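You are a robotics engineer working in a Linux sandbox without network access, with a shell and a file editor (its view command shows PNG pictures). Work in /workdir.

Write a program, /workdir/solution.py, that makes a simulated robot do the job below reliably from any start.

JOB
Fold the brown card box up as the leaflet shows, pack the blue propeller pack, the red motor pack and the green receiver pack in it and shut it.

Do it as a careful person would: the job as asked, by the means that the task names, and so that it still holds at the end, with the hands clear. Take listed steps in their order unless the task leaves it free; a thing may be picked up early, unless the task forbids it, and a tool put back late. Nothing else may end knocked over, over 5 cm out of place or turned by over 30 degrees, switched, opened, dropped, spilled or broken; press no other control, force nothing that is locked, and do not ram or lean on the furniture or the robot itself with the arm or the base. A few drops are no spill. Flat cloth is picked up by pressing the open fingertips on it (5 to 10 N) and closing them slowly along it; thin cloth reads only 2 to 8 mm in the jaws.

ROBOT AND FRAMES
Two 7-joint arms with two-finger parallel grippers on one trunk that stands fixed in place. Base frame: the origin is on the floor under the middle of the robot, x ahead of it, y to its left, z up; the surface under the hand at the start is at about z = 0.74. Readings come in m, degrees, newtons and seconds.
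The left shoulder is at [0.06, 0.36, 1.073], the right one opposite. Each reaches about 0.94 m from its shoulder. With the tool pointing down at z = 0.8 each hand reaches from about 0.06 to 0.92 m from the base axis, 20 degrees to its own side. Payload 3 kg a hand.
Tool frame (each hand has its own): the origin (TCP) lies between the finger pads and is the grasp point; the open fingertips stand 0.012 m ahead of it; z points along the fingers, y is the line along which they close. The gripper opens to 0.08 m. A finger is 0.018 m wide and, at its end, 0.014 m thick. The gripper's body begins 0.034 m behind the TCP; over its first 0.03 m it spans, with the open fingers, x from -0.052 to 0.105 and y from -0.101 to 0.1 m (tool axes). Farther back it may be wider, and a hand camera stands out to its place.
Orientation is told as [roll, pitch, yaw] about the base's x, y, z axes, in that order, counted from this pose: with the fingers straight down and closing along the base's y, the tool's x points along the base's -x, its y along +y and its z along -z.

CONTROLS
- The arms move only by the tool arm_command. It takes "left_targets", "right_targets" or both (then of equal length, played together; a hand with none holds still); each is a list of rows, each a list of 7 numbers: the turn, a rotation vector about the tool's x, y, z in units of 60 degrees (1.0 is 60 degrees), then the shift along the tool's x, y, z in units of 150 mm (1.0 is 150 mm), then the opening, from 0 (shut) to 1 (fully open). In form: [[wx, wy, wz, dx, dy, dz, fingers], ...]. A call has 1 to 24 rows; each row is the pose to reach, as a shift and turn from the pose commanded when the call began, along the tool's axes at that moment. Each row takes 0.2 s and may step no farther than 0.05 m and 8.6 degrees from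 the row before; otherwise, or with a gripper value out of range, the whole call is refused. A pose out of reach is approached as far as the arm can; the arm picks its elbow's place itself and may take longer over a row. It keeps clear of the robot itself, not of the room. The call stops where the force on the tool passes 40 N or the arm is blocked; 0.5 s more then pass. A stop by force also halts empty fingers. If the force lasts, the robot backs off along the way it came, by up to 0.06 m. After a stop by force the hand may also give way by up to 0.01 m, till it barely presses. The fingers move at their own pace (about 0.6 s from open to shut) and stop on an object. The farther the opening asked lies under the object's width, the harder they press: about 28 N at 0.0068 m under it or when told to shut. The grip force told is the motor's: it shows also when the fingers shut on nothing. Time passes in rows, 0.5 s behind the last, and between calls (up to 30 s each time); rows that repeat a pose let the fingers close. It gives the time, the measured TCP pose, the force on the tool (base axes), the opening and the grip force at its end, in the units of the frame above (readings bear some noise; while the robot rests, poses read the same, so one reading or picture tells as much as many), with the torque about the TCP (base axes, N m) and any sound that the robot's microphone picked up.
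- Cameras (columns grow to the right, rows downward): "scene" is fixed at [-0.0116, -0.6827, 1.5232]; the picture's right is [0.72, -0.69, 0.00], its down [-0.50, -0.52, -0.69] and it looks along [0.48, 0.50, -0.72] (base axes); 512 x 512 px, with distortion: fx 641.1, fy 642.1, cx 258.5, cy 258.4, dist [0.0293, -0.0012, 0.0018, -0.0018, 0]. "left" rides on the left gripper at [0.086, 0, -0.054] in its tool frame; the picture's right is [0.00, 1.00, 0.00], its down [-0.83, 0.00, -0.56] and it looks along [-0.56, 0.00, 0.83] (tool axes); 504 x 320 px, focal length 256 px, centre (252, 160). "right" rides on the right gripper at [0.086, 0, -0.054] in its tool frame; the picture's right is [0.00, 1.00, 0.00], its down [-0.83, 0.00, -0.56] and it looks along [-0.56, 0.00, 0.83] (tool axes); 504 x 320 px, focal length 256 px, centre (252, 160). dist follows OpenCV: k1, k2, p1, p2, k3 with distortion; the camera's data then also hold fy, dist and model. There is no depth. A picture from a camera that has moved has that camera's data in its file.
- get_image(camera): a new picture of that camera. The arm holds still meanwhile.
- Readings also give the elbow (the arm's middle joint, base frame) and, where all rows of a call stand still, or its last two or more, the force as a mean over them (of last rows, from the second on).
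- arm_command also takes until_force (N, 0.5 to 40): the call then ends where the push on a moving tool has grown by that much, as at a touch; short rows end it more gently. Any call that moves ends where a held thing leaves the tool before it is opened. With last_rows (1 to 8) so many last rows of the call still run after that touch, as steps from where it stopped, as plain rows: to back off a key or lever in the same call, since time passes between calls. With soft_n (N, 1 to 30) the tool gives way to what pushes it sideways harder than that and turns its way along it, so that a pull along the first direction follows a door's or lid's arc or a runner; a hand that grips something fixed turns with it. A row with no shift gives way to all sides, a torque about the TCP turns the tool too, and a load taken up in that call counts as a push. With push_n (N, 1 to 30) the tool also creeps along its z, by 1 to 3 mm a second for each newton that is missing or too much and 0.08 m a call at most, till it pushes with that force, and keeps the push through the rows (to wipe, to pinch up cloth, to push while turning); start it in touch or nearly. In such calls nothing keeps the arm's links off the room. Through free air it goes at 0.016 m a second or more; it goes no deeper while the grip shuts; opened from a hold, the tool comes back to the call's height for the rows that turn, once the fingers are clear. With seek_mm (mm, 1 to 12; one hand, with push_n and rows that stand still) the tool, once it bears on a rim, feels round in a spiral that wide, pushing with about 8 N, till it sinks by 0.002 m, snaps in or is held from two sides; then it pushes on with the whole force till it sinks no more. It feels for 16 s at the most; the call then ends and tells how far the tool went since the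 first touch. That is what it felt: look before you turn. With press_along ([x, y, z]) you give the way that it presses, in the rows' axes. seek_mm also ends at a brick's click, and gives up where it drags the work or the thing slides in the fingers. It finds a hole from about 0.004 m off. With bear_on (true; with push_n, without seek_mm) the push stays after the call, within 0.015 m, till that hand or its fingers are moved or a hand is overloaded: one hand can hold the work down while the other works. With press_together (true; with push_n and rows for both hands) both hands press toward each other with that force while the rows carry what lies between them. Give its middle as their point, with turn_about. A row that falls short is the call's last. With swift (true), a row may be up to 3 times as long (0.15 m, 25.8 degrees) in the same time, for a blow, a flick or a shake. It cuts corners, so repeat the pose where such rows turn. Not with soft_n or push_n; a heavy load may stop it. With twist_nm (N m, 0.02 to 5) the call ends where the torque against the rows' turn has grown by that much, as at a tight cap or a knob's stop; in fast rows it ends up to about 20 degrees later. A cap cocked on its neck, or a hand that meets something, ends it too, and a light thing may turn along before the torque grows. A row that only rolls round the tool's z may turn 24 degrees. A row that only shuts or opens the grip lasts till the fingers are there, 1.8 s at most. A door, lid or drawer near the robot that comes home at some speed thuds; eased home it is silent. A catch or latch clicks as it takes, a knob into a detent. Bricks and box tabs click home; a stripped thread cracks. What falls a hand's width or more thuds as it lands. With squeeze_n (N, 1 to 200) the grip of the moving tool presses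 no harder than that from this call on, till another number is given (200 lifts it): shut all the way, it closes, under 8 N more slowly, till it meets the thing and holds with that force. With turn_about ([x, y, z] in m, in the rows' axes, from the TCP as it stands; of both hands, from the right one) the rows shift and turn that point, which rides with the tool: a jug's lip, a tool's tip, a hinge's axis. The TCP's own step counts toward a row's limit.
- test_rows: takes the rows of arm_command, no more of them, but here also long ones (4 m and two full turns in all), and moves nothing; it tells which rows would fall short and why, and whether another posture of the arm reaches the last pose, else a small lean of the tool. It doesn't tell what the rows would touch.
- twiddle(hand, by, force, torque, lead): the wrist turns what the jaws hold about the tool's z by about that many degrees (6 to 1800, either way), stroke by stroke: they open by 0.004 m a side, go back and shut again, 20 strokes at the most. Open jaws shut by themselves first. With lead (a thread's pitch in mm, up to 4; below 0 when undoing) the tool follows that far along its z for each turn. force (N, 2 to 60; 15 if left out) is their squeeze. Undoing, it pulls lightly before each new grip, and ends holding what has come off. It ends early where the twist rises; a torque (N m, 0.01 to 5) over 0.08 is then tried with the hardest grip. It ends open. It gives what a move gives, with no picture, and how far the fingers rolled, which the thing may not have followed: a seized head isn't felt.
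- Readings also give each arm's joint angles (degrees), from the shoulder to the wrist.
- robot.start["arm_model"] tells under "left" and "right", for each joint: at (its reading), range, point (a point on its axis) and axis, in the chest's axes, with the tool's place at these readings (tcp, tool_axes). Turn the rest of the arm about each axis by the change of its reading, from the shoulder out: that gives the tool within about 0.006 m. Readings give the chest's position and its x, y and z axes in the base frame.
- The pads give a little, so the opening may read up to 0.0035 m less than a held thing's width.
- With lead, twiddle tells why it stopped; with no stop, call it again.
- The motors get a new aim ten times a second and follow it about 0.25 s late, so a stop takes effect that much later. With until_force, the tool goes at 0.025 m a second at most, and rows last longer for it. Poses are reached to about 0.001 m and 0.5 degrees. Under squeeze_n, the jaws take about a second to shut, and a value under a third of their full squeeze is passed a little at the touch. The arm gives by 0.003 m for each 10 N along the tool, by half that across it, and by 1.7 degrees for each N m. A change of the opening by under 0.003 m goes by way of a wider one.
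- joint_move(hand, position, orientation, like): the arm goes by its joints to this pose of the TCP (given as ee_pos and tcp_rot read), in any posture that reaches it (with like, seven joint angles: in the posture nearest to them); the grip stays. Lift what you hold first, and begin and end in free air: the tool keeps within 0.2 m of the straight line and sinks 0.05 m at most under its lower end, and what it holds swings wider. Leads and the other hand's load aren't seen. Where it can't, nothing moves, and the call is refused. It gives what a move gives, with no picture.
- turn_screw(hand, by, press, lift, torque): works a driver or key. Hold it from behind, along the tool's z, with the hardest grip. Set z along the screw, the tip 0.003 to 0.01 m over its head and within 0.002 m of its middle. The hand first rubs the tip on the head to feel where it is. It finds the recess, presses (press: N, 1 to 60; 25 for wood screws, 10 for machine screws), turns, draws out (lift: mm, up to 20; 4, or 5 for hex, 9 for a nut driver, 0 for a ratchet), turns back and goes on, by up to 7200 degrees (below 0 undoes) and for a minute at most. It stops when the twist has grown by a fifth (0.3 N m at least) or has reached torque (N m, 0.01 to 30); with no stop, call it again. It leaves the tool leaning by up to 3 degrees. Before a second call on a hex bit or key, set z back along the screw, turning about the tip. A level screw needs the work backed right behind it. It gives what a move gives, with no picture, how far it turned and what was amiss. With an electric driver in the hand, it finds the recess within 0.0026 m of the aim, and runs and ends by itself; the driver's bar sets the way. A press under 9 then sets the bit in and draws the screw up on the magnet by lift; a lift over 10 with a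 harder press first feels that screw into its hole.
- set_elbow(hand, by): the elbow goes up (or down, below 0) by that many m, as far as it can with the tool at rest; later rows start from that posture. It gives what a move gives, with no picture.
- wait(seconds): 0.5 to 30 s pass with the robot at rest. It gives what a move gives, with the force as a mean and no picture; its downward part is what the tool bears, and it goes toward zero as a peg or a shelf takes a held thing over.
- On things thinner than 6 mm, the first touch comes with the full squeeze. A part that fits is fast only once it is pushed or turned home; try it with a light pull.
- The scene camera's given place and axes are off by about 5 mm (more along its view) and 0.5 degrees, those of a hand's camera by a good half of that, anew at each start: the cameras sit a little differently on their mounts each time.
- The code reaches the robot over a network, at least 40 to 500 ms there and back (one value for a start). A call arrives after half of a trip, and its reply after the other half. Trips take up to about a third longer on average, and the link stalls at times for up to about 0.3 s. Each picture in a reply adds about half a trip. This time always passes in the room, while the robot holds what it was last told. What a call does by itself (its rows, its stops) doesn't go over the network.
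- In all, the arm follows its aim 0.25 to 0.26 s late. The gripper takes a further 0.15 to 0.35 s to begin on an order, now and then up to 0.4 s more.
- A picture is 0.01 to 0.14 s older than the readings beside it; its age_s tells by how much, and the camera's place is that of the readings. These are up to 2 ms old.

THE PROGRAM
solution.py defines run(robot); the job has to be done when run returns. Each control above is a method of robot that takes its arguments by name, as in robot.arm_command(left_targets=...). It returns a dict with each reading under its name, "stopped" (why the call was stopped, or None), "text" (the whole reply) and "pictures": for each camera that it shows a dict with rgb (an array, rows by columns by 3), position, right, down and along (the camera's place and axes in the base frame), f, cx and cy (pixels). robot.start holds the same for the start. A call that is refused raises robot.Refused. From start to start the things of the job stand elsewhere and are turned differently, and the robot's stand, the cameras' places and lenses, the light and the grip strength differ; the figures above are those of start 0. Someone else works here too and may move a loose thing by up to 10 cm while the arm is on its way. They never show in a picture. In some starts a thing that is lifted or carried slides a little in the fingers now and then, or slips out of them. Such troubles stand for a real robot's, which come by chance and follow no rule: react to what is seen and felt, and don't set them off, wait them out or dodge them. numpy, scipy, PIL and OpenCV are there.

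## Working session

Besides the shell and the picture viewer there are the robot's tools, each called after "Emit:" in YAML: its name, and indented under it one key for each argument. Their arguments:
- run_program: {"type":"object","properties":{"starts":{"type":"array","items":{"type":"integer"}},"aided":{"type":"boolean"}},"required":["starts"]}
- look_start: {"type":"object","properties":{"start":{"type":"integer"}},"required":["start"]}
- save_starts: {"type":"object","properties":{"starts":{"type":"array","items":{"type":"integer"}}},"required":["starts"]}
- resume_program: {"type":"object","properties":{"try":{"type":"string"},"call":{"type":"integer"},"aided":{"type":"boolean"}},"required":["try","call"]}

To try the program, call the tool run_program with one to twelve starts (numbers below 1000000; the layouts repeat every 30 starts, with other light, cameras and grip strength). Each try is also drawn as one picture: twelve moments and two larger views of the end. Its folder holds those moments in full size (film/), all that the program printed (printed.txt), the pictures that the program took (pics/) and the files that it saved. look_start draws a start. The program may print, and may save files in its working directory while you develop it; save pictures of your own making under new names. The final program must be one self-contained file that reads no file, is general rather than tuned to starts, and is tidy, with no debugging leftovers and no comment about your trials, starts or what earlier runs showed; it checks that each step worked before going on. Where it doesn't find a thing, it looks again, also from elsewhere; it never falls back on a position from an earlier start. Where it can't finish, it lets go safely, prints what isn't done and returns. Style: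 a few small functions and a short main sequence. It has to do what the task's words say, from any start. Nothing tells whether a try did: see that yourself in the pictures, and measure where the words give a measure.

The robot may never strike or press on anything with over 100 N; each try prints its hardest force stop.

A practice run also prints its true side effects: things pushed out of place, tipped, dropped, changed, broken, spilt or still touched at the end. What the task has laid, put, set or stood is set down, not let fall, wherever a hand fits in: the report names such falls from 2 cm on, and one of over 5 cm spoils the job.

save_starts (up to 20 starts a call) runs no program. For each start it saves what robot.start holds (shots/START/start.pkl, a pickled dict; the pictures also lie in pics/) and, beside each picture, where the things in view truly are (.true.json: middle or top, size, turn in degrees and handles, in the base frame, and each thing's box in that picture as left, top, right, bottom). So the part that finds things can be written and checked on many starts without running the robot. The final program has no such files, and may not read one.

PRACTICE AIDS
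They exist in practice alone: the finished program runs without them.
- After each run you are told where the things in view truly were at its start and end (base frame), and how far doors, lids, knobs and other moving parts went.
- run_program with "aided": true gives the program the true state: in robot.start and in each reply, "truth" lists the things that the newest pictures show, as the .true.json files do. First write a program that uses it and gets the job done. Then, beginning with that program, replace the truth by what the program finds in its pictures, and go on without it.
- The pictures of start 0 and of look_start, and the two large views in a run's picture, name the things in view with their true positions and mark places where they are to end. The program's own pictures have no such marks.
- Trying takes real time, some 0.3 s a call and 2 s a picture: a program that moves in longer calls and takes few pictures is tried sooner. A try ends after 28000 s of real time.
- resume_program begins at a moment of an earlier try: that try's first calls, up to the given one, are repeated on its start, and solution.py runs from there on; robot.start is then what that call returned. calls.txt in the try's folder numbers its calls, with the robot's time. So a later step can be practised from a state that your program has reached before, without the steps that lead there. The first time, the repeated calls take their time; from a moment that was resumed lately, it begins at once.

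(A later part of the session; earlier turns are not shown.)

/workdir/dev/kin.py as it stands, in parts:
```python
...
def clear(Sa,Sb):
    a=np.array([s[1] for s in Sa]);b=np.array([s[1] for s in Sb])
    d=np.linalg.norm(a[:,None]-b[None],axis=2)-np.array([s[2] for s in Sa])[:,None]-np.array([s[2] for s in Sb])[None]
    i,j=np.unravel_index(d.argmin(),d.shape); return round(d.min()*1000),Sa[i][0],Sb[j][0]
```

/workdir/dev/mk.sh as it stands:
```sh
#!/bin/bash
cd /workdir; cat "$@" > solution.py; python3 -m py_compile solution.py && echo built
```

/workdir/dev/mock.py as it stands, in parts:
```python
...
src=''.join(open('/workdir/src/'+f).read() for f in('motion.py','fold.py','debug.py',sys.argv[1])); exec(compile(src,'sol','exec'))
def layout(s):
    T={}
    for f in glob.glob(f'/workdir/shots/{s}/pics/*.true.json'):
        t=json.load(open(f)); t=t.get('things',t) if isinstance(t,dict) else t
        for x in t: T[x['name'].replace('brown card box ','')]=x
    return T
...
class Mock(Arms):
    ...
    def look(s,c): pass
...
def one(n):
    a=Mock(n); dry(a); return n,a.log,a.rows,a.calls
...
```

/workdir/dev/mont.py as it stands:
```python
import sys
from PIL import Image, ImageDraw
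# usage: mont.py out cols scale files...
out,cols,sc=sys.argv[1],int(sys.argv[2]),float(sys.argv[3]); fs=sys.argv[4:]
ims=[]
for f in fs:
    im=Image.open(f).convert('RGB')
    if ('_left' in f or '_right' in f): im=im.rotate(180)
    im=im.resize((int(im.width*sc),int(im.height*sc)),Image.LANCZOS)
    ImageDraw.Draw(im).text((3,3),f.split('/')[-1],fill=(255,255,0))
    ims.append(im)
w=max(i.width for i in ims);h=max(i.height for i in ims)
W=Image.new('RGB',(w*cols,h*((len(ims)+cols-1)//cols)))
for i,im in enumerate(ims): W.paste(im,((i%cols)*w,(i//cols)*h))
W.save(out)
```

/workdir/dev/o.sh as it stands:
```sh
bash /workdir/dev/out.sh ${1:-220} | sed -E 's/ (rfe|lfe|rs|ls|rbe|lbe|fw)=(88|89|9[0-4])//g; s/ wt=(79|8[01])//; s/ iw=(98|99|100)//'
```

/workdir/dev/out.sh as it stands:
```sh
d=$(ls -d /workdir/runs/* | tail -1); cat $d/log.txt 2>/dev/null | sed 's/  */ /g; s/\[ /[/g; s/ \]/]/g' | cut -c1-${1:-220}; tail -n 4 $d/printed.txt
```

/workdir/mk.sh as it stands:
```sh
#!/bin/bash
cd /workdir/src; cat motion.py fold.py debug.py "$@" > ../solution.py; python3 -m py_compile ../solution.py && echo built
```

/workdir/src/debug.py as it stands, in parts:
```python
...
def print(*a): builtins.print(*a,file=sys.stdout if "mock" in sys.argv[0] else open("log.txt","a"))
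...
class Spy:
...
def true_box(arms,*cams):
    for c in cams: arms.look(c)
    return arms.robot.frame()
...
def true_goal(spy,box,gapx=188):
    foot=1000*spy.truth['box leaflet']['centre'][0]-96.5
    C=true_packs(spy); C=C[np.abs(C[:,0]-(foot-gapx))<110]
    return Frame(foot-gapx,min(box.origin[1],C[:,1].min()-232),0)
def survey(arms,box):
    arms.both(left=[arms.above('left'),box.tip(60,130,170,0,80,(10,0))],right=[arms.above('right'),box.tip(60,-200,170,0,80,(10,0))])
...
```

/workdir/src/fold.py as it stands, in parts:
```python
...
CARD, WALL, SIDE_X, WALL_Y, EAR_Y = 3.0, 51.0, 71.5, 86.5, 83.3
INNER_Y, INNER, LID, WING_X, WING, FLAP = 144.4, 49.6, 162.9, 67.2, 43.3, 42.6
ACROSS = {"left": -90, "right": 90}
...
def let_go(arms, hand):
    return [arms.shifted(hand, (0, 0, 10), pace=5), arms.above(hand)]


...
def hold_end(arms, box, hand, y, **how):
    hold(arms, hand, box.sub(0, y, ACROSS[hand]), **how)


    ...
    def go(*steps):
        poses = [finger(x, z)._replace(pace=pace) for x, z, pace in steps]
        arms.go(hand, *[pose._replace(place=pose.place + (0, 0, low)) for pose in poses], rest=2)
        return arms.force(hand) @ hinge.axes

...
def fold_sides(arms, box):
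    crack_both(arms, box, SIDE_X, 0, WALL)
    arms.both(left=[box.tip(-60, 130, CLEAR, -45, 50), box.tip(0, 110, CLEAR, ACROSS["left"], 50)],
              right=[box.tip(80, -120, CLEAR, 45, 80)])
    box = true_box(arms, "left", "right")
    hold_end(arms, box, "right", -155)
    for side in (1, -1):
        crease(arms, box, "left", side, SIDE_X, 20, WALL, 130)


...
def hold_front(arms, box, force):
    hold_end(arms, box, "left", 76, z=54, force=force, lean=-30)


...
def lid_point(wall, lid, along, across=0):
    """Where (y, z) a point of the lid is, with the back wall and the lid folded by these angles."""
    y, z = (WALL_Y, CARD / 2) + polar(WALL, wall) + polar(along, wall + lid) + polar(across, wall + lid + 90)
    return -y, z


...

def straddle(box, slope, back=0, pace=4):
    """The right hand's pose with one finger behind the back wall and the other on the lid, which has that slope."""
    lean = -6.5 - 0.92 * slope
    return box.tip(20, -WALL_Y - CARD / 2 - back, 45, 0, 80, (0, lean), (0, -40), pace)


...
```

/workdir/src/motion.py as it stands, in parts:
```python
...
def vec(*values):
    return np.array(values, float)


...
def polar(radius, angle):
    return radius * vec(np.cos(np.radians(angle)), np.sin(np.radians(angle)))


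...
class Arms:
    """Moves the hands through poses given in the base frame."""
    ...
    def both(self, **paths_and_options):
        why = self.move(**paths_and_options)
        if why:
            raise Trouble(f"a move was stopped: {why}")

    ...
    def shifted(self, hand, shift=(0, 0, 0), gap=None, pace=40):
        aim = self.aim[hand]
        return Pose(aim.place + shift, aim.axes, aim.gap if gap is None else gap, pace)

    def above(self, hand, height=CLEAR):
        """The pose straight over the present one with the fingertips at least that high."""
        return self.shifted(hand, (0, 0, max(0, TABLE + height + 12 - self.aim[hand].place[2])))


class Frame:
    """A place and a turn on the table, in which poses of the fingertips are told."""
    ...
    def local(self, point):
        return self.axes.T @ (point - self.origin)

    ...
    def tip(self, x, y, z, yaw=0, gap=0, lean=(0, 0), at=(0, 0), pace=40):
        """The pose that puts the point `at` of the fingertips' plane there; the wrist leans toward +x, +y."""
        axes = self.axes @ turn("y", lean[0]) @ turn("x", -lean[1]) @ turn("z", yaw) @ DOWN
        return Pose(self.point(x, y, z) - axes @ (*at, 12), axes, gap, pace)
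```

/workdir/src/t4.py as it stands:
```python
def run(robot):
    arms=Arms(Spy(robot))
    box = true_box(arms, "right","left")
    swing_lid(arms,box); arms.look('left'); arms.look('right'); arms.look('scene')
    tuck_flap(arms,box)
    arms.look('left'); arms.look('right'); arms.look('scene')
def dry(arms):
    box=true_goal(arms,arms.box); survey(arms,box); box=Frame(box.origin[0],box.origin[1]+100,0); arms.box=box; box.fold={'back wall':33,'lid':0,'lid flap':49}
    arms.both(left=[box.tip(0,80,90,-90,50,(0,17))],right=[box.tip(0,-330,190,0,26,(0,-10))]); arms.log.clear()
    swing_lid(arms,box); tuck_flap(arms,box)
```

View /workdir/runs/082_start5/film.png

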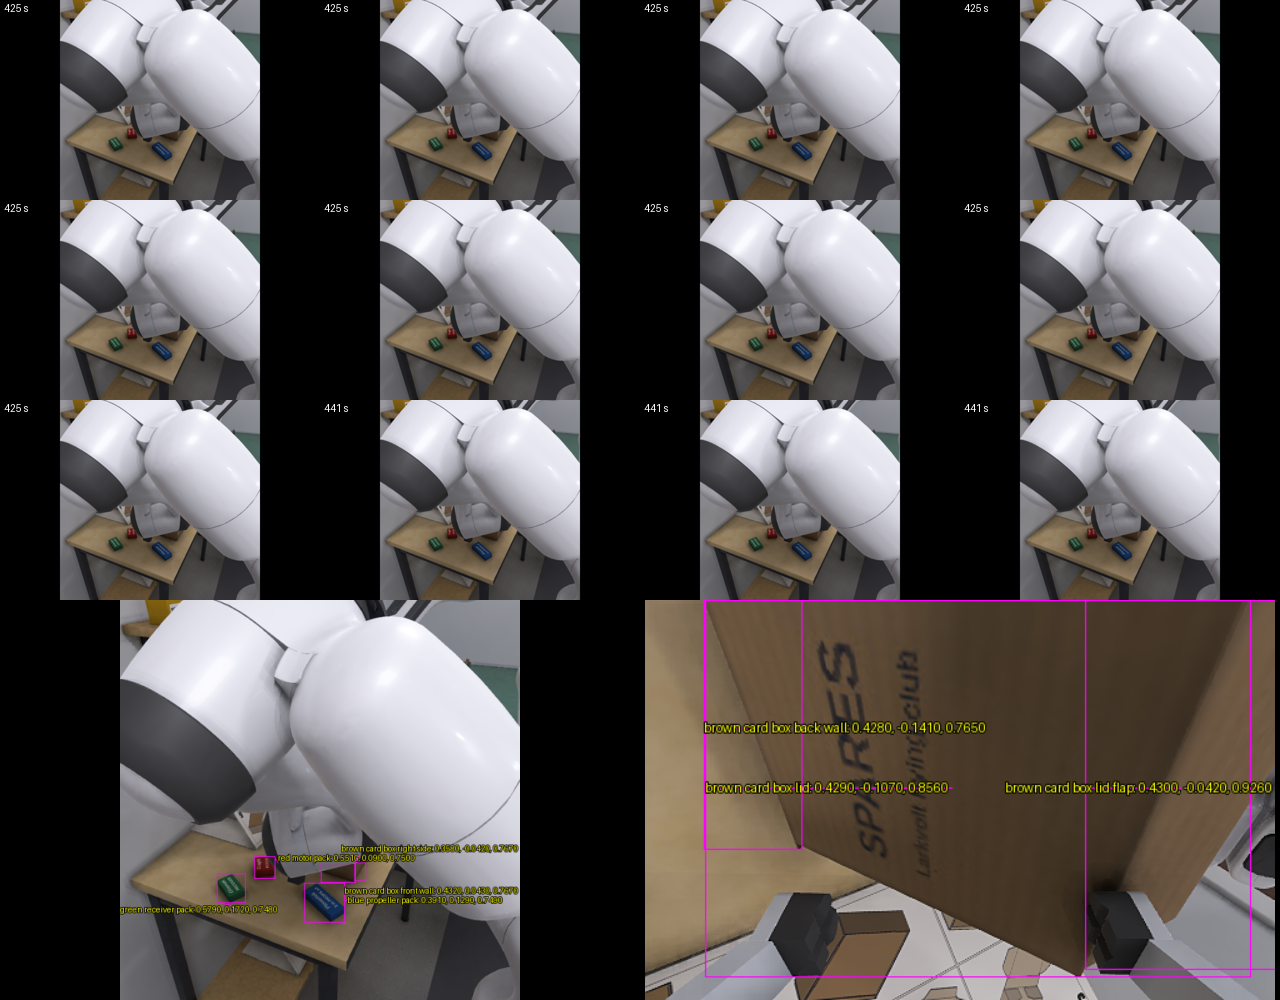

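```bash
cd /workdir; cat runs/080_start5/log.txt | cut -c1-260; ls runs/080_start5/pics; python3 dev/mont.py /tmp/a.png 2 1.5 runs/082_start5/pics/229_right.png runs/082_start5/pics/230_left.png runs/082_start5/pics/228_scene.png runs/082_start5/film/11_441s.png
```

```text
[1] true_box:452 look right rlw=90 llw=90 rbe=93 lbe=93 rs=91 ls=91 iw=100 wt=79
[2] true_box:452 look left rlw=90 llw=90 rbe=93 lbe=93 rs=91 ls=91 iw=100 wt=79
frame [429.4 -42.2 740. ] -1.5
[3] run:476 R[   2.2 -328.9   81.5] g69.9/0 F[0 0 0] b[0 0 0]0 rlw=90 llw=90 rbe=93 lbe=93 rs=91 ls=91 iw=100 wt=79 
[4] lift_lid:377 L[ -39.  -101.1   99.2] g79.6/0 F[0 0 0] b[0 0 0]0 rlw=90 llw=90 rbe=93 lbe=93 rs=91 ls=91 iw=100 wt=79 
[5] hold:163 L[ 1.9 75.8 58.8] g80.0/0 F[-4  2 27] b[0 0 0]0 rlw=90 llw=90 rbe=93 lbe=93 rs=91 ls=91 iw=100 wt=79 fw=90 
[6] lift_lid:379 lF[-3  2 27] R[  66.6 -262.9   16.2] g40.1/0 F[-1  0 -1] b[0 0 0]-1 rlw=90 llw=90 lbe=93 rs=91 ls=91 iw=100 wt=79 fw=90 
[7] lift_lid:380 lF[-3  2 26] R[  66.6 -262.8   16.3] g2.9/14 F[0 0 0] b[0 0 0]-1 rlw=90 llw=90 lbe=93 rs=91 ls=91 iw=100 wt=79 fw=90 
[8] lift_lid:381 lF[-2  1 25] R[  68.3 -242.8   86.1] g2.9/14 F[-1  1  1] b[ 1 -1  0]0 rlw=90 l=2 llw=90 bw=22 lbe=93 rs=91 ls=90 iw=100 wt=79 fw=90 
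[9] lift_lid:381 lF[-1  0 26] R[  68.4 -247.2   76. ] g2.7/14 F[ 1 -3  2] b[ 1 -1  0]0 rlw=90 l=4 llw=90 bw=17 lbe=93 rs=91 ls=90 iw=100 wt=79 fw=90 
[10] lift_lid:382 lF[-1  0 26] R[  67.5 -246.2   75.2] g29.7/0 F[ 0 -1  0] b[ 1 -1  0]0 rlw=90 l=-1 llw=90 bw=12 lbe=93 rs=91 ls=90 iw=100 wt=79 fw=90 
[11] lift_lid:383 lF[-1  0 26] R[  67.8 -221.7  146. ] g29.7/0 F[0 1 0] b[ 1 -1  0]0 rlw=90 l=-1 llw=90 rbe=93 lbe=93 rs=91 ls=90 iw=100 wt=79 fw=90 
[12] true_box:452 look left rlw=90 l=-1 llw=90 rbe=93 lbe=93 rs=91 ls=90 iw=100 wt=79 fw=90
[13] true_box:452 look right rlw=90 l=-1 llw=90 lbe=93 rs=91 ls=90 iw=100 wt=79 fw=90 lfe=90
frame [429.7 -43.1 740. ] -1.6
[14] raise_back:396 lF[-1 -1 26] R[  29.  -315.3   38.6] g55.9/0 F[ 0 -1  0] b[0 0 0]1 rlw=90 l=-1 llw=90 lbe=93 rs=91 ls=90 iw=100 wt=79 fw=90 lfe=90 
[15] raise_back:397 lF[ 0  2 26] R[  29.1 -226.9  178.4] g5.6/0 F[ 0 -1  0] b[0 0 0]1 rlw=90 l=9 llw=90 lbe=93 rs=91 ls=90 iw=100 wt=79 fw=90 lfe=90 
[16] raise_back:397 lF[-1  1 26] R[  30.1 -230.3  178.7] g5.6/1 F[ 0 -1  0] b[0 0 0]1 rlw=90 l=8 llw=90 lbe=93 rs=91 ls=90 iw=100 wt=79 fw=90 lfe=90 
[17] raise_back:398 lF[ 0  1 26] R[ 30.8 -52.7 226.1] g5.5/2 F[0 0 0] b[0 0 0]1 lf=-4 rlw=90 l=10 llw=90 bw=91 rs=91 ls=90 iw=100 wt=79 fw=90 lfe=90 
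[18] raise_back:399 lF[-1  1 25] R[  29.3 -264.1  119.7] g5.6/2 F[ 1 -3  2] b[0 0 0]1 lf=93 rlw=90 l=2 llw=90 lbe=93 rs=91 ls=90 iw=100 wt=79 fw=90 lfe=90 
[19] raise_back:399 lF[ 0  1 26] R[  29.1 -264.   119.5] g5.5/1 F[ 1 -3  2] b[0 0 0]1 lf=93 rlw=90 l=2 llw=90 lbe=93 rs=91 ls=90 iw=100 wt=79 fw=90 lfe=90 
[20] raise_back:400 lF[ 0  0 26] R[  29.3 -188.7  200.3] g5.1/0 F[-1 -1  1] b[0 0 0]1 lf=50 rlw=90 l=3 llw=90 lbe=93 rs=91 ls=90 iw=100 wt=79 fw=90 lfe=90 
[21] raise_back:401 lF[ 0  1 26] R[  31.4 -267.3  134. ] g50.0/0 F[0 0 0] b[0 0 0]1 lf=49 rlw=90 llw=90 lbe=93 rs=91 ls=90 iw=100 wt=79 fw=90 lfe=90 
[22] raise_back:402 lF[-1  1 26] R[  27.4 -267.5  196.8] g50.0/0 F[0 0 0] b[0 0 0]1 lf=49 rlw=90 llw=90 lbe=93 rs=91 ls=90 iw=100 wt=79 fw=90 lfe=90 
[23] run:479 look left lf=49 rlw=90 llw=90 lbe=93 rs=91 ls=90 iw=100 wt=79 fw=90 lfe=90
[24] run:479 look right lf=49 rlw=90 llw=90 rbe=93 lbe=93 rs=91 ls=90 iw=100 wt=79 fw=90
[25] run:479 look scene lf=49 rlw=90 llw=90 bw=33 rbe=93 lbe=93 rs=91 ls=90 iw=100 wt=79 fw=90
199_right.json
199_right.png
200_left.json
200_left.png
211_left.json
211_left.png
212_right.json
212_right.png
224_left.json
224_left.png
225_right.json
225_right.png
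226_scene.json
226_scene.png
```

```bash
cd /workdir; python3 - <<'E'
s=open('src/fold.py').read()
i=s.index('def straddle')
s=s[:i]+'''def flap_point(lid, flap, along):
    """Where (y, z) a point on the outside of the flap is, with the back wall upright."""
    return lid_point(90, lid, *(LID, 0) + polar(along, flap) + polar(CARD / 2, flap - 90))


def tucking(box, y, z, pace=4):
    return box.tip(0, y, z, ACROSS["left"], 24, (0, 15), (-9, 0), pace)


def swing_lid(arms, box):
    """Pushes the lid up and over with the right hand, and hands it to the left one."""
    def finger(wall, lid, along=153, across=-CARD / 2, pace=16):
        return box.tip(0, *lid_point(wall, lid, along, across), ACROSS["right"], 40, (0, -50), (-9, 0), pace)

    wall = box.fold["back wall"] - 8
    hold_front(arms, box, 22)
    arms.go("right", arms.above("right", 190), finger(wall + 8, 0, 250, 25, 40), finger(wall, 0, 215, pace=30), finger(wall, 0), rest=1)
    arms.go("right", *[finger(a, np.interp(a, (35, 55), (0, 10))) for a in np.linspace(wall, 91, 16)], rest=1)
    arms.go("right", *[finger(91, a) for a in np.linspace(14, 46, 9)], rest=1)
    arms.go("left", arms.shifted("left", (0, 0, 10), pace=6), tucking(box, 135, 75, 20), tucking(box, 135, 185, 30))
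    arms.go("right", *[finger(91, a, pace=8) for a in (50, 54, 58)], rest=1)
    y, z = flap_point(62, 49, 26)
    arms.go("left", tucking(box, y, z + 45, 30), tucking(box, y, z, 8), rest=1)
    backstop = box.tip(0, -WALL_Y - CARD / 2, 47, ACROSS["right"], 60, (0, -25), (-9, 0), 5)
    behind = [backstop._replace(place=backstop.place + box.axes @ (0, -20, z), pace=pace) for z, pace in ((70, 30), (0, 20))]
    arms.go("right", finger(91, 58, 150, -30), *behind, backstop, rest=1)


def tuck_flap(arms, box):
    """Bends the flap in, lowers it behind the front wall and presses the lid shut."""
    arms.go("left", *[tucking(box, *flap_point(np.interp(a, (49, 108), (62, 71)), a, 26)) for a in np.linspace(54, 108, 10)], rest=2)
    arms.go("left", *[tucking(box, *flap_point(a, 107, 26), 2) for a in (73, 75, 77.5)], rest=2)
    arms.go("left", tucking(box, 95, 66), rest=2)
    arms.go("left", tucking(box, 95, 115, 20), tucking(box, 45, 115, 20), tucking(box, 45, 90, 10), tucking(box, 50, 70, 3), rest=2)
    arms.go("left", tucking(box, 50, 62, 2), rest=2)
    arms.go("left", tucking(box, 50, 55, 2), rest=2)
    arms.go("right", arms.shifted("right", (0, -15, 0), pace=3), rest=2)
    arms.go("left", tucking(box, 50, 75, 3), rest=2)
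    arms.both(left=[arms.above("left", 150)], right=[arms.above("right", 150)])
'''
open('src/fold.py','w').write(s)
E
export OMP_NUM_THREADS=1; python3 dev/mock.py t4.py 2 5 7 10 11 15 23 24; ./mk.sh t4.py
```

```text
rows 235 calls 23
swing_lid/hold_front               arms 235@23:l5-l5 joint 17@23:l4 leaf 118@2:lhand shelf 172@23:ll5 table 43@2:l
swing_lid                          arms 33@11:l5-l6 joint -12@23:r4 BAD[23] leaf 116@2:rhand shelf 138@10:rl5 table 31@2:r
tuck_flap                          arms 14@2:l5-l6 BAD[2] joint 3@10:r4 BAD[10] leaf 116@2:rhand shelf 156@2:ll7 table 44@2:r
built
```

Emit:
resume_program:
  try: "080_start5"
  call: 173
  aided: true

```text
start 5: the program ran to its end; ended at 488 s after 26 calls; force stops 0; side effects: none; picture: runs/083_start5/film.png
truly, at the start (base frame, m): brown card box middle [0.473, -0.14, 0.741], turned 179.0 degrees; blue propeller pack middle [0.391, 0.129, 0.749], turned -26.0 degrees; brown card box inside top [0.473, -0.141, 0.743], turned 179.0 degrees; red motor pack middle [0.551, 0.09, 0.75], turned -56.0 degrees; green receiver pack middle [0.579, 0.172, 0.748], turned -29.0 degrees; box leaflet middle [0.699, -0.17, 0.873], turned -90.0 degrees; brown card box left side middle [0.57, -0.14, 0.741], turned to -0.0 degrees (shut 90.0, open 0.0); brown card box left back ear middle [0.569, -0.252, 0.741], turned to 0.0 degrees (shut 90.0, open 0.0); brown card box back wall middle [0.472, -0.252, 0.741], turned to -0.0 degrees (shut 90.0, open 0.0); brown card box left front ear middle [0.571, -0.028, 0.741], turned to -0.0 degrees (shut 90.0, open 0.0); brown card box left lid wing middle [0.558, -0.363, 0.741], turned to 0.0 degrees (shut 90.0, open 0.0); brown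 card box front wall middle [0.474, -0.027, 0.741], turned to -0.0 degrees (shut 90.0, open 0.0); brown card box lid middle [0.471, -0.359, 0.741], turned to 0.0 degrees (shut 90.0, open 0.0); brown card box right side middle [0.376, -0.139, 0.741], turned to -0.0 degrees (shut 90.0, open 0.0); brown card box right back ear middle [0.375, -0.25, 0.741], turned to 0.0 degrees (shut 90.0, open 0.0); brown card box wall top middle [0.474, 0.002, 0.741], turned to -0.0 degrees (shut 90.0, open 0.0)
truly, at the end (base frame, m): brown card box middle [0.428, -0.014, 0.741], turned 179.0 degrees; blue propeller pack middle [0.391, 0.129, 0.749], turned -26.0 degrees; brown card box inside top [0.428, -0.016, 0.743], turned 179.0 degrees; red motor pack middle [0.551, 0.09, 0.75], turned -56.0 degrees; green receiver pack middle [0.579, 0.172, 0.748], turned -29.0 degrees; brown card box lid middle [0.426, -0.137, 0.862], turned to 38.8 degrees (shut 90.0, open 0.0); brown card box left lid wing middle [0.494, -0.119, 0.866], turned to 88.6 degrees (shut 90.0, open 0.0); brown card box right lid wing middle [0.359, -0.116, 0.866], turned to 89.3 degrees (shut 90.0, open 0.0); brown card box wall top middle [0.43, 0.069, 0.793], turned to 79.2 degrees (shut 90.0, open 0.0); brown card box inner wall middle [0.43, 0.066, 0.769], turned to 99.9 degrees (shut 90.0, open 0.0); brown card box front wall middle [0.43, 0.073, 0.767], turned to 89.6 degrees (shut 90.0, open 0.0); brown card box back wall middle [0.426, -0.118, 0.761], turned to 49.1 degrees (shut 90.0, open 0.0); brown card box left back ear middle [0.469, -0.099, 0.767], turned to 89.4 degrees (shut 90.0, open 0.0); brown card box right back ear middle [0.384, -0.097, 0.767], turned to 89.4 degrees (shut 90.0, open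 0.0); brown card box left side middle [0.5, -0.016, 0.767], turned to 90.1 degrees (shut 90.0, open 0.0); brown card box right side middle [0.357, -0.012, 0.767], turned to 90.8 degrees (shut 90.0, open 0.0)
truly, parts that move: brown card box left side turns from 90 (shut) to 0 (open) degrees: -0 at the start, -0 to 90.4 on the way, 90.1 at the end; brown card box left back ear turns from 90 (shut) to 0 (open) degrees: 0 at the start, 0 to 93.1 on the way, 89.4 at the end; brown card box back wall turns from 90 (shut) to 0 (open) degrees: -0 at the start, -0 to 90.6 on the way, 49.1 at the end; brown card box left front ear turns from 90 (shut) to 0 (open) degrees: -0 at the start, -0 to -0 on the way, -0 at the end; brown card box left lid wing turns from 90 (shut) to 0 (open) degrees: 0 at the start, 0 to 89.9 on the way, 88.6 at the end; brown card box front wall turns from 90 (shut) to 0 (open) degrees: -0 at the start, -0 to 90.5 on the way, 89.6 at the end; brown card box lid turns from 90 (shut) to 0 (open) degrees: 0 at the start, -0.4 to 68.7 on the way, 38.8 at the end; brown card box right side turns from 90 (shut) to 0 (open) degrees: -0 at the start, -0 to 91.1 on the way, 90.8 at the end
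```

```bash
cd /workdir; bash dev/o.sh
```

```text
[1] true_box:494 look right lf=49 llw=90 rlw=90 bw=33
[2] true_box:494 look left lf=49 llw=90 rlw=90 bw=33
frame [429.8 -43.2 740.] -1.4
[3] hold:163 L[2.1 76.6 82.7] g80.1/0 F[0 -1 0] b[0 0 0]0 lf=49 llw=90 rlw=90 bw=33 
[4] hold:164 L[-0.9 75.2 58.9] g79.5/0 F[-2 1 20] b[0 0 0]0 lf=49 llw=90 rlw=90 bw=33 
[5] swing_lid:422 lF[-2 2 23] R[1.2 -277.1 78.7] g40.6/0 F[-1 0 1] b[0 0 0]0 lf=49 llw=90 rlw=90 bw=33 
[6] swing_lid:423 lF[-2 3 23] R[-0.3 -65.2 197.8] g40.4/0 F[0 0 0] b[0 -1 0]0 lf=49 llw=90 l=10 rlw=90 bw=91 
[7] swing_lid:424 lF[-2 4 22] R[0.6 18.5 151.3] g40.3/0 F[2 -4 3] b[0 -1 0]0 lf=43 llw=90 l=48 rlw=90 bw=90 
[8] swing_lid:425 L[-2.2 144.8 182.2] g23.3/0 F[0 -1 0] b[-1 4 0]-1 lf=39 llw=90 l=47 rlw=90 bw=91 
[9] swing_lid:426 R[1.2 39.6 124.5] g40.5/0 F[1 0 0] b[0 9 0]-1 lf=39 llw=90 l=60 rlw=90 bw=91 
[10] swing_lid:428 L[0.9 89.7 118.] g23.3/0 F[0 -1 2] b[-1 6 0]-1 lf=48 llw=90 l=63 rlw=90 bw=91 
[11] swing_lid:431 R[1.1 -94.8 43.2] g60.3/0 F[1 -1 0] b[-1 3 0]-1 lf=50 llw=90 l=63 rlw=90 bw=90 
[12] run:518 look left lf=50 llw=90 l=63 rlw=90 bw=90
[13] run:518 look right lf=50 llw=90 l=63 rlw=90 bw=90
[14] run:518 look scene lf=50 llw=90 l=63 rlw=90 bw=90
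[15] tuck_flap:436 L[1.9 78. 79.] g23.3/0 F[-1 5 4] rF[0 -4 0] b[-1 6 2]0 t1 lf=70 llw=90 l=62 rlw=90 bw=83 
[16] tuck_flap:437 L[2.7 83.8 62.3] g23.4/0 F[-1 15 10] rF[1 -11 0] b[-1 3 4]-1 t2 lf=65 llw=89 l=69 rlw=89 bw=84 
[17] tuck_flap:438 L[1.7 102.9 63.3] g23.5/0 F[0 0 0] b[-2 4 0]0 lf=55 llw=89 l=63 rlw=89 bw=86 
[18] tuck_flap:439 L[0.5 58.7 68.8] g23.5/0 F[0 0 0] b[-3 28 0]0 lf=53 llw=89 l=42 rlw=89 bw=59 
[19] tuck_flap:440 L[-0.4 59. 60.5] g23.5/0 F[0 0 0] b[-3 28 0]0 lf=53 llw=89 l=42 rlw=89 bw=59 
[20] tuck_flap:441 L[-0.6 59.2 52.7] g23.5/0 F[0 0 0] b[-3 29 0]0 lf=53 llw=89 l=42 rlw=89 bw=59 
[21] tuck_flap:442 R[1.9 -110.3 42.8] g60.3/0 F[0 0 0] b[-3 29 0]0 lf=53 llw=89 l=40 rlw=89 bw=52 
[22] tuck_flap:443 L[-0.2 59.2 73.1] g23.5/0 F[0 0 0] b[-3 29 0]0 lf=53 llw=89 l=40 rlw=89 bw=52 
[23] tuck_flap:444 L[-0.6 59.8 151.1] g23.5/0 F[1 0 0] R[3.4 -111.4 150.4] g60.3/0 F[1 0 -1] b[-3 29 0]0 lf=53 llw=89 l=39 rlw=89 bw=49 
[24] run:520 look left lf=53 llw=89 l=39 rlw=89 bw=49
[25] run:520 look right lf=53 llw=89 l=39 rlw=89 bw=49
[26] run:520 look scene llw=89 l=39 rlw=89 bw=49
```

```bash
cd /workdir; python3 - <<'E'
s=open('src/fold.py').read()
i=s.index('def flap_point')
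s=s[:i]+'''def astride(box, lid, flap, lever=22, tilt=52, pace=5):
    """The left hand's pose with one finger on the outside of the flap and the other over the lid."""
    y, z = lid_point(90, lid, *(LID, 0) + polar(lever, flap) + polar(CARD / 2, flap - 90))
    return box.tip(0, y, z, 0, 30, (0, tilt + lid - 90), (0, 15), pace)


def swing_lid(arms, box):
    """Pushes the lid up and over with the right hand, and hands it to the left one."""
    def finger(wall, lid, along=151, across=-CARD / 2, pace=16):
        return box.tip(0, *lid_point(wall, lid, along, across), ACROSS["right"], 64, (0, -50), (-9, 0), pace)

    wall = box.fold["back wall"] - 8
    hold_end(arms, box, "left", 78, z=54, force=18, lean=-38)
    arms.go("right", arms.above("right", 190), finger(wall + 8, 0, 250, 25, 40), finger(wall, 0, 215, pace=30), finger(wall, 0), rest=1)
    arms.go("right", *[finger(a, np.interp(a, (35, 55), (0, 10))) for a in np.linspace(wall, 91, 16)], rest=1)
    arms.go("right", *[finger(91, a) for a in np.linspace(14, 42, 8)], rest=1)
    arms.go("left", arms.shifted("left", box.axes @ (0, 8, 10), pace=6), arms.shifted("left", box.axes @ (0, 70, 30), pace=20),
            box.tip(0, 170, 150, 0, 30, (0, 34)))
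    arms.go("right", *[finger(91, a, pace=8) for a in np.linspace(46, 61, 5)], rest=1)
    arms.go("left", astride(box, 52, 49, 32, 72, 30), astride(box, 62, 52, 30, 62), rest=1)
    backstop = box.tip(0, -WALL_Y - CARD / 2, 47, ACROSS["right"], 64, (0, -25), (-9, 0), 5)
    behind = [backstop._replace(place=backstop.place + box.axes @ (0, -20, z), pace=pace) for z, pace in ((70, 30), (0, 20))]
    arms.go("right", finger(91, 61, 135, -20), *behind, backstop, rest=1)


def tuck_flap(arms, box):
    """Bends the flap in, lowers it behind the front wall and presses the lid shut."""
    def pressing(lid, lean, gap, pace=4):
        return box.tip(0, *lid_point(90, lid, 138, -CARD / 2), 0, gap, (0, lean), (0, -gap / 2), pace)

    arms.go("left", *[astride(box, 62 + 3 * k, 52 + 54 * k, 30 - 8 * k, 62 - 10 * k) for k in np.linspace(0.1, 1, 10)], rest=2)
    arms.go("left", *[astride(box, lid, 106, pace=3) for lid in (69, 73, 77)], rest=2)
    arms.go("left", pressing(77, 24, 32), pressing(77, 8, 36), pressing(77, 8, 60), rest=2)
    arms.go("left", *[pressing(lid, 8, 60, 3) for lid in (81, 85)], rest=2)
    arms.go("left", *[pressing(lid, 8, 60, 2) for lid in (88, 91)], rest=2)
    arms.go("right", arms.shifted("right", (0, -15, 0), pace=3), rest=2)
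    arms.go("left", pressing(80, 8, 60, 3), rest=2)
    arms.both(left=[arms.above("left", 150)], right=[arms.above("right", 150)])
'''
open('src/fold.py','w').write(s)
E
export OMP_NUM_THREADS=1; python3 dev/mock.py t4.py 2 5 7 10 11 15 23 24; ./mk.sh t4.py
```

```text
rows 238 calls 22
swing_lid/hold_end                 arms 235@23:l5-l5 joint 12@10:l6 leaf 116@2:lhand shelf 153@23:ll5 table 29@2:l
swing_lid                          arms 12@2:hand-plug BAD[2, 5, 7, 10, 11, 15, 23, 24] joint -12@23:r4 BAD[23] leaf 116@2:rhand shelf 138@10:rl5 table 30@2:r
tuck_flap                          arms 32@2:l6-l5 joint 3@10:r4 BAD[10] leaf 116@2:rhand shelf 156@2:rl7 table 44@2:r
built
```

Emit:
resume_program:
  try: "080_start5"
  call: 173
  aided: true

```text
start 5: the program ran to its end; ended at 488 s after 26 calls; force stops 0; side effects: spares box flap is still touched; picture: runs/084_start5/film.png
truly, at the start (base frame, m): brown card box middle [0.473, -0.14, 0.741], turned 179.0 degrees; blue propeller pack middle [0.391, 0.129, 0.749], turned -26.0 degrees; brown card box inside top [0.473, -0.141, 0.743], turned 179.0 degrees; red motor pack middle [0.551, 0.09, 0.75], turned -56.0 degrees; green receiver pack middle [0.579, 0.172, 0.748], turned -29.0 degrees; box leaflet middle [0.699, -0.17, 0.873], turned -90.0 degrees; brown card box left side middle [0.57, -0.14, 0.741], turned to -0.0 degrees (shut 90.0, open 0.0); brown card box left back ear middle [0.569, -0.252, 0.741], turned to 0.0 degrees (shut 90.0, open 0.0); brown card box back wall middle [0.472, -0.252, 0.741], turned to -0.0 degrees (shut 90.0, open 0.0); brown card box left front ear middle [0.571, -0.028, 0.741], turned to -0.0 degrees (shut 90.0, open 0.0); brown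 card box left lid wing middle [0.558, -0.363, 0.741], turned to 0.0 degrees (shut 90.0, open 0.0); brown card box front wall middle [0.474, -0.027, 0.741], turned to -0.0 degrees (shut 90.0, open 0.0); brown card box lid middle [0.471, -0.359, 0.741], turned to 0.0 degrees (shut 90.0, open 0.0); brown card box right side middle [0.376, -0.139, 0.741], turned to -0.0 degrees (shut 90.0, open 0.0); brown card box right back ear middle [0.375, -0.25, 0.741], turned to 0.0 degrees (shut 90.0, open 0.0); brown card box wall top middle [0.474, 0.002, 0.741], turned to -0.0 degrees (shut 90.0, open 0.0)
truly, at the end (base frame, m): brown card box middle [0.43, -0.041, 0.741], turned 178.0 degrees; blue propeller pack middle [0.391, 0.129, 0.749], turned -26.0 degrees; brown card box inside top [0.43, -0.043, 0.743], turned 178.0 degrees; red motor pack middle [0.551, 0.09, 0.75], turned -56.0 degrees; green receiver pack middle [0.579, 0.172, 0.748], turned -29.0 degrees; brown card box lid flap middle [0.431, 0.014, 0.893], turned to 38.4 degrees (shut 90.0, open 0.0); brown card box lid middle [0.429, -0.071, 0.843], turned to 60.1 degrees (shut 90.0, open 0.0); brown card box wall top middle [0.432, 0.042, 0.793], turned to 79.0 degrees (shut 90.0, open 0.0); brown card box inner wall middle [0.432, 0.038, 0.769], turned to 100.0 degrees (shut 90.0, open 0.0); brown card box left lid wing middle [0.496, -0.058, 0.829], turned to 89.8 degrees (shut 90.0, open 0.0); brown card box front wall middle [0.432, 0.045, 0.767], turned to 89.6 degrees (shut 90.0, open 0.0); brown card box right lid wing middle [0.362, -0.054, 0.829], turned to 90.2 degrees (shut 90.0, open 0.0); brown card box back wall middle [0.427, -0.132, 0.767], turned to 81.7 degrees (shut 90.0, open 0.0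); brown card box left back ear middle [0.47, -0.126, 0.767], turned to 89.3 degrees (shut 90.0, open 0.0); brown card box right back ear middle [0.384, -0.123, 0.767], turned to 90.3 degrees (shut 90.0, open 0.0); brown card box left side middle [0.501, -0.044, 0.767], turned to 90.1 degrees (shut 90.0, open 0.0)
truly, parts that move: brown card box left side turns from 90 (shut) to 0 (open) degrees: -0 at the start, -0 to 90.4 on the way, 90.1 at the end; brown card box left back ear turns from 90 (shut) to 0 (open) degrees: 0 at the start, 0 to 93.1 on the way, 89.3 at the end; brown card box back wall turns from 90 (shut) to 0 (open) degrees: -0 at the start, -0 to 90.6 on the way, 81.7 at the end; brown card box left front ear turns from 90 (shut) to 0 (open) degrees: -0 at the start, -0 to -0 on the way, -0 at the end; brown card box left lid wing turns from 90 (shut) to 0 (open) degrees: 0 at the start, 0 to 89.9 on the way, 89.8 at the end; brown card box front wall turns from 90 (shut) to 0 (open) degrees: -0 at the start, -0 to 90.5 on the way, 89.6 at the end; brown card box lid turns from 90 (shut) to 0 (open) degrees: 0 at the start, -0.4 to 89 on the way, 60.1 at the end; brown card box right side turns from 90 (shut) to 0 (open) degrees: -0 at the start, -0 to 91.1 on the way, 90.8 at the end
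```

```bash
cd /workdir; bash dev/o.sh
```

```text
[1] true_box:493 look right lf=49 llw=90 rlw=90 bw=33
[2] true_box:493 look left lf=49 llw=90 rlw=90 bw=33
frame [429.8 -43.2 740.] -1.4
[3] hold:163 L[2.4 76.5 82.1] g80.1/0 F[0 -1 0] b[0 0 0]0 lf=49 llw=90 rlw=90 bw=33 
[4] hold:164 L[-0.9 78.3 59.8] g79.9/0 F[0 1 15] b[0 0 0]0 lf=49 llw=90 rlw=90 bw=33 
[5] hold:167 L[-0.9 78. 59.7] g79.9/0 F[0 1 18] b[0 0 0]0 lf=49 llw=90 rlw=90 bw=33 
[6] swing_lid:419 lF[-1 0 18] R[-0. -276.7 80.1] g64.7/0 F[0 0 0] b[0 0 0]0 lf=49 llw=90 rlw=90 bw=33 
[7] swing_lid:420 lF[0 0 17] R[1.6 -65.2 196.] g64.6/0 F[1 0 0] b[0 0 0]0 lf=49 llw=90 l=10 rlw=90 bw=91 
[8] swing_lid:421 lF[0 1 17] R[-0.6 11.8 155.3] g64.7/0 F[0 -1 0] b[0 0 0]0 lf=49 llw=90 l=44 rlw=90 bw=91 
[9] swing_lid:422 L[-1.3 170.5 150.2] g29.9/0 F[0 0 0] b[0 12 0]-1 lf=49 llw=90 l=40 rlw=90 bw=91 
[10] swing_lid:424 R[-0.6 41.2 119.] g64.7/0 F[1 -1 0] b[0 21 0]0 lf=48 llw=90 l=60 rlw=90 bw=91 
[11] swing_lid:425 L[-0.3 73.8 127.4] g29.9/0 F[0 0 0] b[0 20 0]0 lf=48 llw=90 l=67 rlw=90 bw=91 
[12] swing_lid:428 R[-0.7 -96.6 43.5] g64.7/0 F[1 0 0] b[0 16 0]0 lf=49 llw=90 l=66 rlw=90 bw=90 
[13] run:517 look left lf=49 llw=90 l=66 rlw=90 bw=90
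[14] run:517 look right lf=49 l=66 rlw=90 bw=90
[15] run:517 look scene lf=49 l=66 rlw=90 bw=90
[16] tuck_flap:436 L[-0.6 54. 107.6] g30.4/0 F[0 3 1] rF[0 -3 0] b[-1 -1 0]-1 lf=50 l=74 rlw=90 bw=89 
[17] tuck_flap:437 L[-1.1 61.6 77.1] g30.2/0 F[0 3 3] b[-1 -1 0]-1 lf=41 l=86 rlw=90 bw=90 
[18] tuck_flap:438 L[-1.7 77.8 81.4] g60.1/0 F[0 0 0] b[-1 1 0]-1 lf=41 l=77 rlw=90 bw=90 
[19] tuck_flap:439 L[0.4 79.9 61.8] g60.1/0 F[0 0 0] b[-1 0 0]-1 lf=41 l=85 rlw=90 bw=90 
[20] tuck_flap:440 L[1.3 79.8 54.9] g60.3/0 F[-5 2 17] b[-1 0 0]-1 lf=19 l=89 rlw=90 bw=89 
[21] tuck_flap:441 lF[-4 1 17] R[-1.2 -111. 44.5] g64.7/0 F[0 0 0] b[-1 0 0]-1 lf=19 l=89 rlw=90 bw=89 
[22] tuck_flap:442 L[1.3 79.4 74.2] g60.2/0 F[0 0 0] b[-1 0 0]-1 lf=35 l=83 rlw=90 bw=87 
[23] tuck_flap:443 L[3.2 77.9 150.6] g60.2/0 F[0 0 1] R[-0.7 -110.9 150.7] g64.7/0 F[0 0 0] b[0 2 0]-1 lf=37 l=60 rlw=90 bw=82 
[24] run:519 look left lf=38 l=60 rlw=90 bw=82
[25] run:519 look right lf=38 llw=90 l=60 rlw=90 bw=82
[26] run:519 look scene lf=38 llw=90 l=60 rlw=90 bw=82
```

```bash
cd /workdir; python3 - <<'E'
s=open('src/fold.py').read()
s=s.replace('''    arms.go("left", astride(box, 52, 49, 32, 72, 30), astride(box, 62, 52, 30, 62), rest=1)
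    backstop = box.tip(0, -WALL_Y - CARD / 2, 47,''','''    box = true_box(arms, "left", "right")
    arms.go("left", astride(box, 52, 49, 32, 72, 30), astride(box, 62, 52, 30, 62), rest=1)
    backstop = box.tip(0, -WALL_Y, 47,''')
s=s.replace('''    arms.go("right", finger(91, 61, 135, -20), *behind, backstop, rest=1)
''','''    arms.go("right", finger(91, 61, 120, -20), *behind, backstop, rest=1)
    return box
''')
s+='''

# ---------------------------------------------------------------- packing

Pack = namedtuple("Pack", "name size berth")
PACKS = (Pack("blue propeller pack", (84, 34, 18), (0, -33)), Pack("green receiver pack", (58, 34, 17), (-27, 25)),
         Pack("red motor pack", (44, 40, 20), (32, 27)))
GRIP_Z, CARRY_Z = 10, 76


def pick(arms, pack, spot):
    yaw = (spot.yaw + 115) % 180 - 115 - spot.yaw
    wide = pack.size[1] + 22
    arms.go("left", arms.above("left", CARRY_Z), spot.tip(0, 0, CARRY_Z, yaw, wide), spot.tip(0, 0, 30, yaw, wide, pace=25),
            spot.tip(0, 0, GRIP_Z, yaw, wide, pace=8), rest=1)
    arms.go("left", arms.shifted("left", gap=0))
    arms.go("left", arms.shifted("left", (0, 0, CARRY_Z - GRIP_Z), pace=15))


def set_in(arms, box, pack):
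    def at(z, gap=0, pace=30):
        return box.tip(*pack.berth, z, 0, gap, pace=pace)

    arms.go("left", at(CARRY_Z), rest=1)
    arms.go("left", at(GRIP_Z + 12, pace=12), at(GRIP_Z + CARD - 0.5, pace=3), rest=1)
    arms.go("left", at(GRIP_Z + CARD, pack.size[1] + 7), rest=1)
    arms.go("left", at(CARRY_Z, pack.size[1] + 7, 20))
'''
open('src/fold.py','w').write(s)
open('src/t4.py','w').write('''def run(robot):
    arms=Arms(Spy(robot))
    box = true_box(arms, "right","left")
    arms.both(left=let_go(arms,'left'),right=[box.tip(40,-350,190,45,64,(0,-25))])
    for pack in PACKS:
        t=arms.robot.truth[pack.name]; spot=Frame(*1000*vec(*t['centre'][:2]),t['yaw'])
        pick(arms,pack,spot); arms.look('left'); set_in(arms,box,pack); box=true_box(arms,'left')
        t=arms.robot.truth[pack.name]; print(box.local(1000*vec(*t['centre'])),t['yaw']-box.yaw)
    arms.go('left',box.tip(0,60,110,-45,80,(0,15)),box.tip(0,90,110,-90,80,(0,30)))
    box=swing_lid(arms,box); arms.look('left'); arms.look('right')
    tuck_flap(arms,box)
    arms.look('left'); arms.look('right'); arms.look('scene')
def dry(arms):
    box=true_goal(arms,arms.box); survey(arms,box); box=Frame(box.origin[0],box.origin[1]+100,0); arms.box=box; box.fold={'back wall':33,'lid':0,'lid flap':49}
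    arms.both(left=[box.tip(0,80,90,-90,50,(0,17))],right=[box.tip(0,-330,190,0,26,(0,-10))]); arms.log.clear()
    arms.both(left=let_go(arms,'left'),right=[box.tip(40,-350,190,45,64,(0,-25))])
    for pack in PACKS:
        t=arms.robot.truth[pack.name]; spot=Frame(*1000*vec(*t['centre'][:2]),t['yaw'])
        pick(arms,pack,spot); set_in(arms,box,pack)
    arms.go('left',box.tip(0,60,110,-45,80,(0,15)),box.tip(0,90,110,-90,80,(0,30)))
    swing_lid(arms,box); tuck_flap(arms,box)
''')
s=open('dev/mock.py').read()
s=s.replace("def layout(s):","def true_box(a,*c): return a.box\ndef layout(s):")
open('dev/mock.py','w').write(s)
E
export OMP_NUM_THREADS=1; python3 dev/mock.py t4.py 2>&1 | tail; ./mk.sh t4.py
```

```text
rows 409 calls 46
                                   arms 247@0:hand-hand joint 5@18:r4 leaf 142@0:lhand shelf 134@0:rl7 table 101@0:l
pick                               arms 196@20:hand-hand joint -3@23:l4 BAD[23] leaf -24@10:lhand BAD[10, 27, 6, 26, 2, 21, 1, 16, 0] shelf 58@12:ll7 table 56@0:l
set_in                             arms 180@0:l7-hand joint 3@23:l4 BAD[23] leaf -2@2:lhand BAD[2, 26, 6, 21, 27] shelf 61@0:ll7 table 58@0:l
swing_lid/hold_end                 arms 342@16:l5-l6 joint 11@10:l6 leaf 116@0:lhand shelf 153@23:ll5 table 29@0:l
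swing_lid                          arms 12@0:hand-plug BAD[0, 1, 2, 3, 4, 5, 6, 7, 8, 9, 10, 11, 12, 13, 14, 15, 16, 17, 18, 19, 20, 21, 22, 23, 24, 25, 26, 27, 28, 29] joint 4@10:r4 leaf 116@0:rhand shelf 138@10:rl5 table 30@0:r
tuck_flap                          arms 31@2:l6-l5 joint 3@10:r4 BAD[10] leaf 116@0:rhand shelf 156@0:rl7 table 44@0:r
built
```

Emit:
resume_program:
  try: "080_start5"
  call: 173
  aided: true

```text
start 5: the program ran to its end; ended at 546 s after 55 calls; force stops 0; side effects: none; picture: runs/085_start5/film.png
truly, at the start (base frame, m): brown card box middle [0.473, -0.14, 0.741], turned 179.0 degrees; blue propeller pack middle [0.391, 0.129, 0.749], turned -26.0 degrees; brown card box inside top [0.473, -0.141, 0.743], turned 179.0 degrees; red motor pack middle [0.551, 0.09, 0.75], turned -56.0 degrees; green receiver pack middle [0.579, 0.172, 0.748], turned -29.0 degrees; box leaflet middle [0.699, -0.17, 0.873], turned -90.0 degrees; brown card box left side middle [0.57, -0.14, 0.741], turned to -0.0 degrees (shut 90.0, open 0.0); brown card box left back ear middle [0.569, -0.252, 0.741], turned to 0.0 degrees (shut 90.0, open 0.0); brown card box back wall middle [0.472, -0.252, 0.741], turned to -0.0 degrees (shut 90.0, open 0.0); brown card box left front ear middle [0.571, -0.028, 0.741], turned to -0.0 degrees (shut 90.0, open 0.0); brown card box left lid wing middle [0.558, -0.363, 0.741], turned to 0.0 degrees (shut 90.0, open 0.0); brown card box front wall middle [0.474, -0.027, 0.741], turned to -0.0 degrees (shut 90.0, open 0.0); brown card box lid middle [0.471, -0.359, 0.741], turned to 0.0 degrees (shut 90.0, open 0.0); brown card box right side middle [0.376, -0.139, 0.741], turned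 to -0.0 degrees (shut 90.0, open 0.0); brown card box right back ear middle [0.375, -0.25, 0.741], turned to 0.0 degrees (shut 90.0, open 0.0); brown card box wall top middle [0.474, 0.002, 0.741], turned to -0.0 degrees (shut 90.0, open 0.0)
truly, at the end (base frame, m): brown card box middle [0.43, -0.02, 0.741], turned 178.0 degrees; brown card box wall top middle [0.432, 0.063, 0.793], turned to 79.0 degrees (shut 90.0, open 0.0); brown card box inner wall middle [0.432, 0.06, 0.769], turned to 100.1 degrees (shut 90.0, open 0.0); brown card box lid flap middle [0.432, 0.055, 0.768], turned to 86.1 degrees (shut 90.0, open 0.0); brown card box lid middle [0.429, -0.027, 0.791], turned to 93.7 degrees (shut 90.0, open 0.0); brown card box front wall middle [0.432, 0.067, 0.767], turned to 89.6 degrees (shut 90.0, open 0.0); brown card box back wall middle [0.427, -0.108, 0.767], turned to 87.6 degrees (shut 90.0, open 0.0); brown card box right lid wing middle [0.362, -0.022, 0.771], turned to 89.9 degrees (shut 90.0, open 0.0); brown card box left side middle [0.501, -0.022, 0.767], turned to 90.1 degrees (shut 90.0, open 0.0); brown card box right side middle [0.358, -0.018, 0.767], turned to 90.8 degrees (shut 90.0, open 0.0); box leaflet middle [0.699, -0.17, 0.873], turned -90.0 degrees
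truly, parts that move: brown card box left side turns from 90 (shut) to 0 (open) degrees: -0 at the start, -0 to 90.4 on the way, 90.1 at the end; brown card box left back ear turns from 90 (shut) to 0 (open) degrees: 0 at the start, 0 to 93.1 on the way, 93.1 at the end; brown card box back wall turns from 90 (shut) to 0 (open) degrees: -0 at the start, -0 to 90.6 on the way, 87.6 at the end; brown card box left front ear turns from 90 (shut) to 0 (open) degrees: -0 at the start, -0 to -0 on the way, -0 at the end; brown card box left lid wing turns from 90 (shut) to 0 (open) degrees: 0 at the start, 0 to 89.9 on the way, 89.8 at the end; brown card box front wall turns from 90 (shut) to 0 (open) degrees: -0 at the start, -0 to 90.5 on the way, 89.6 at the end; brown card box lid turns from 90 (shut) to 0 (open) degrees: 0 at the start, -0.4 to 93.7 on the way, 93.7 at the end; brown card box right side turns from 90 (shut) to 0 (open) degrees: -0 at the start, -0 to 91.1 on the way, 90.8 at the end
```

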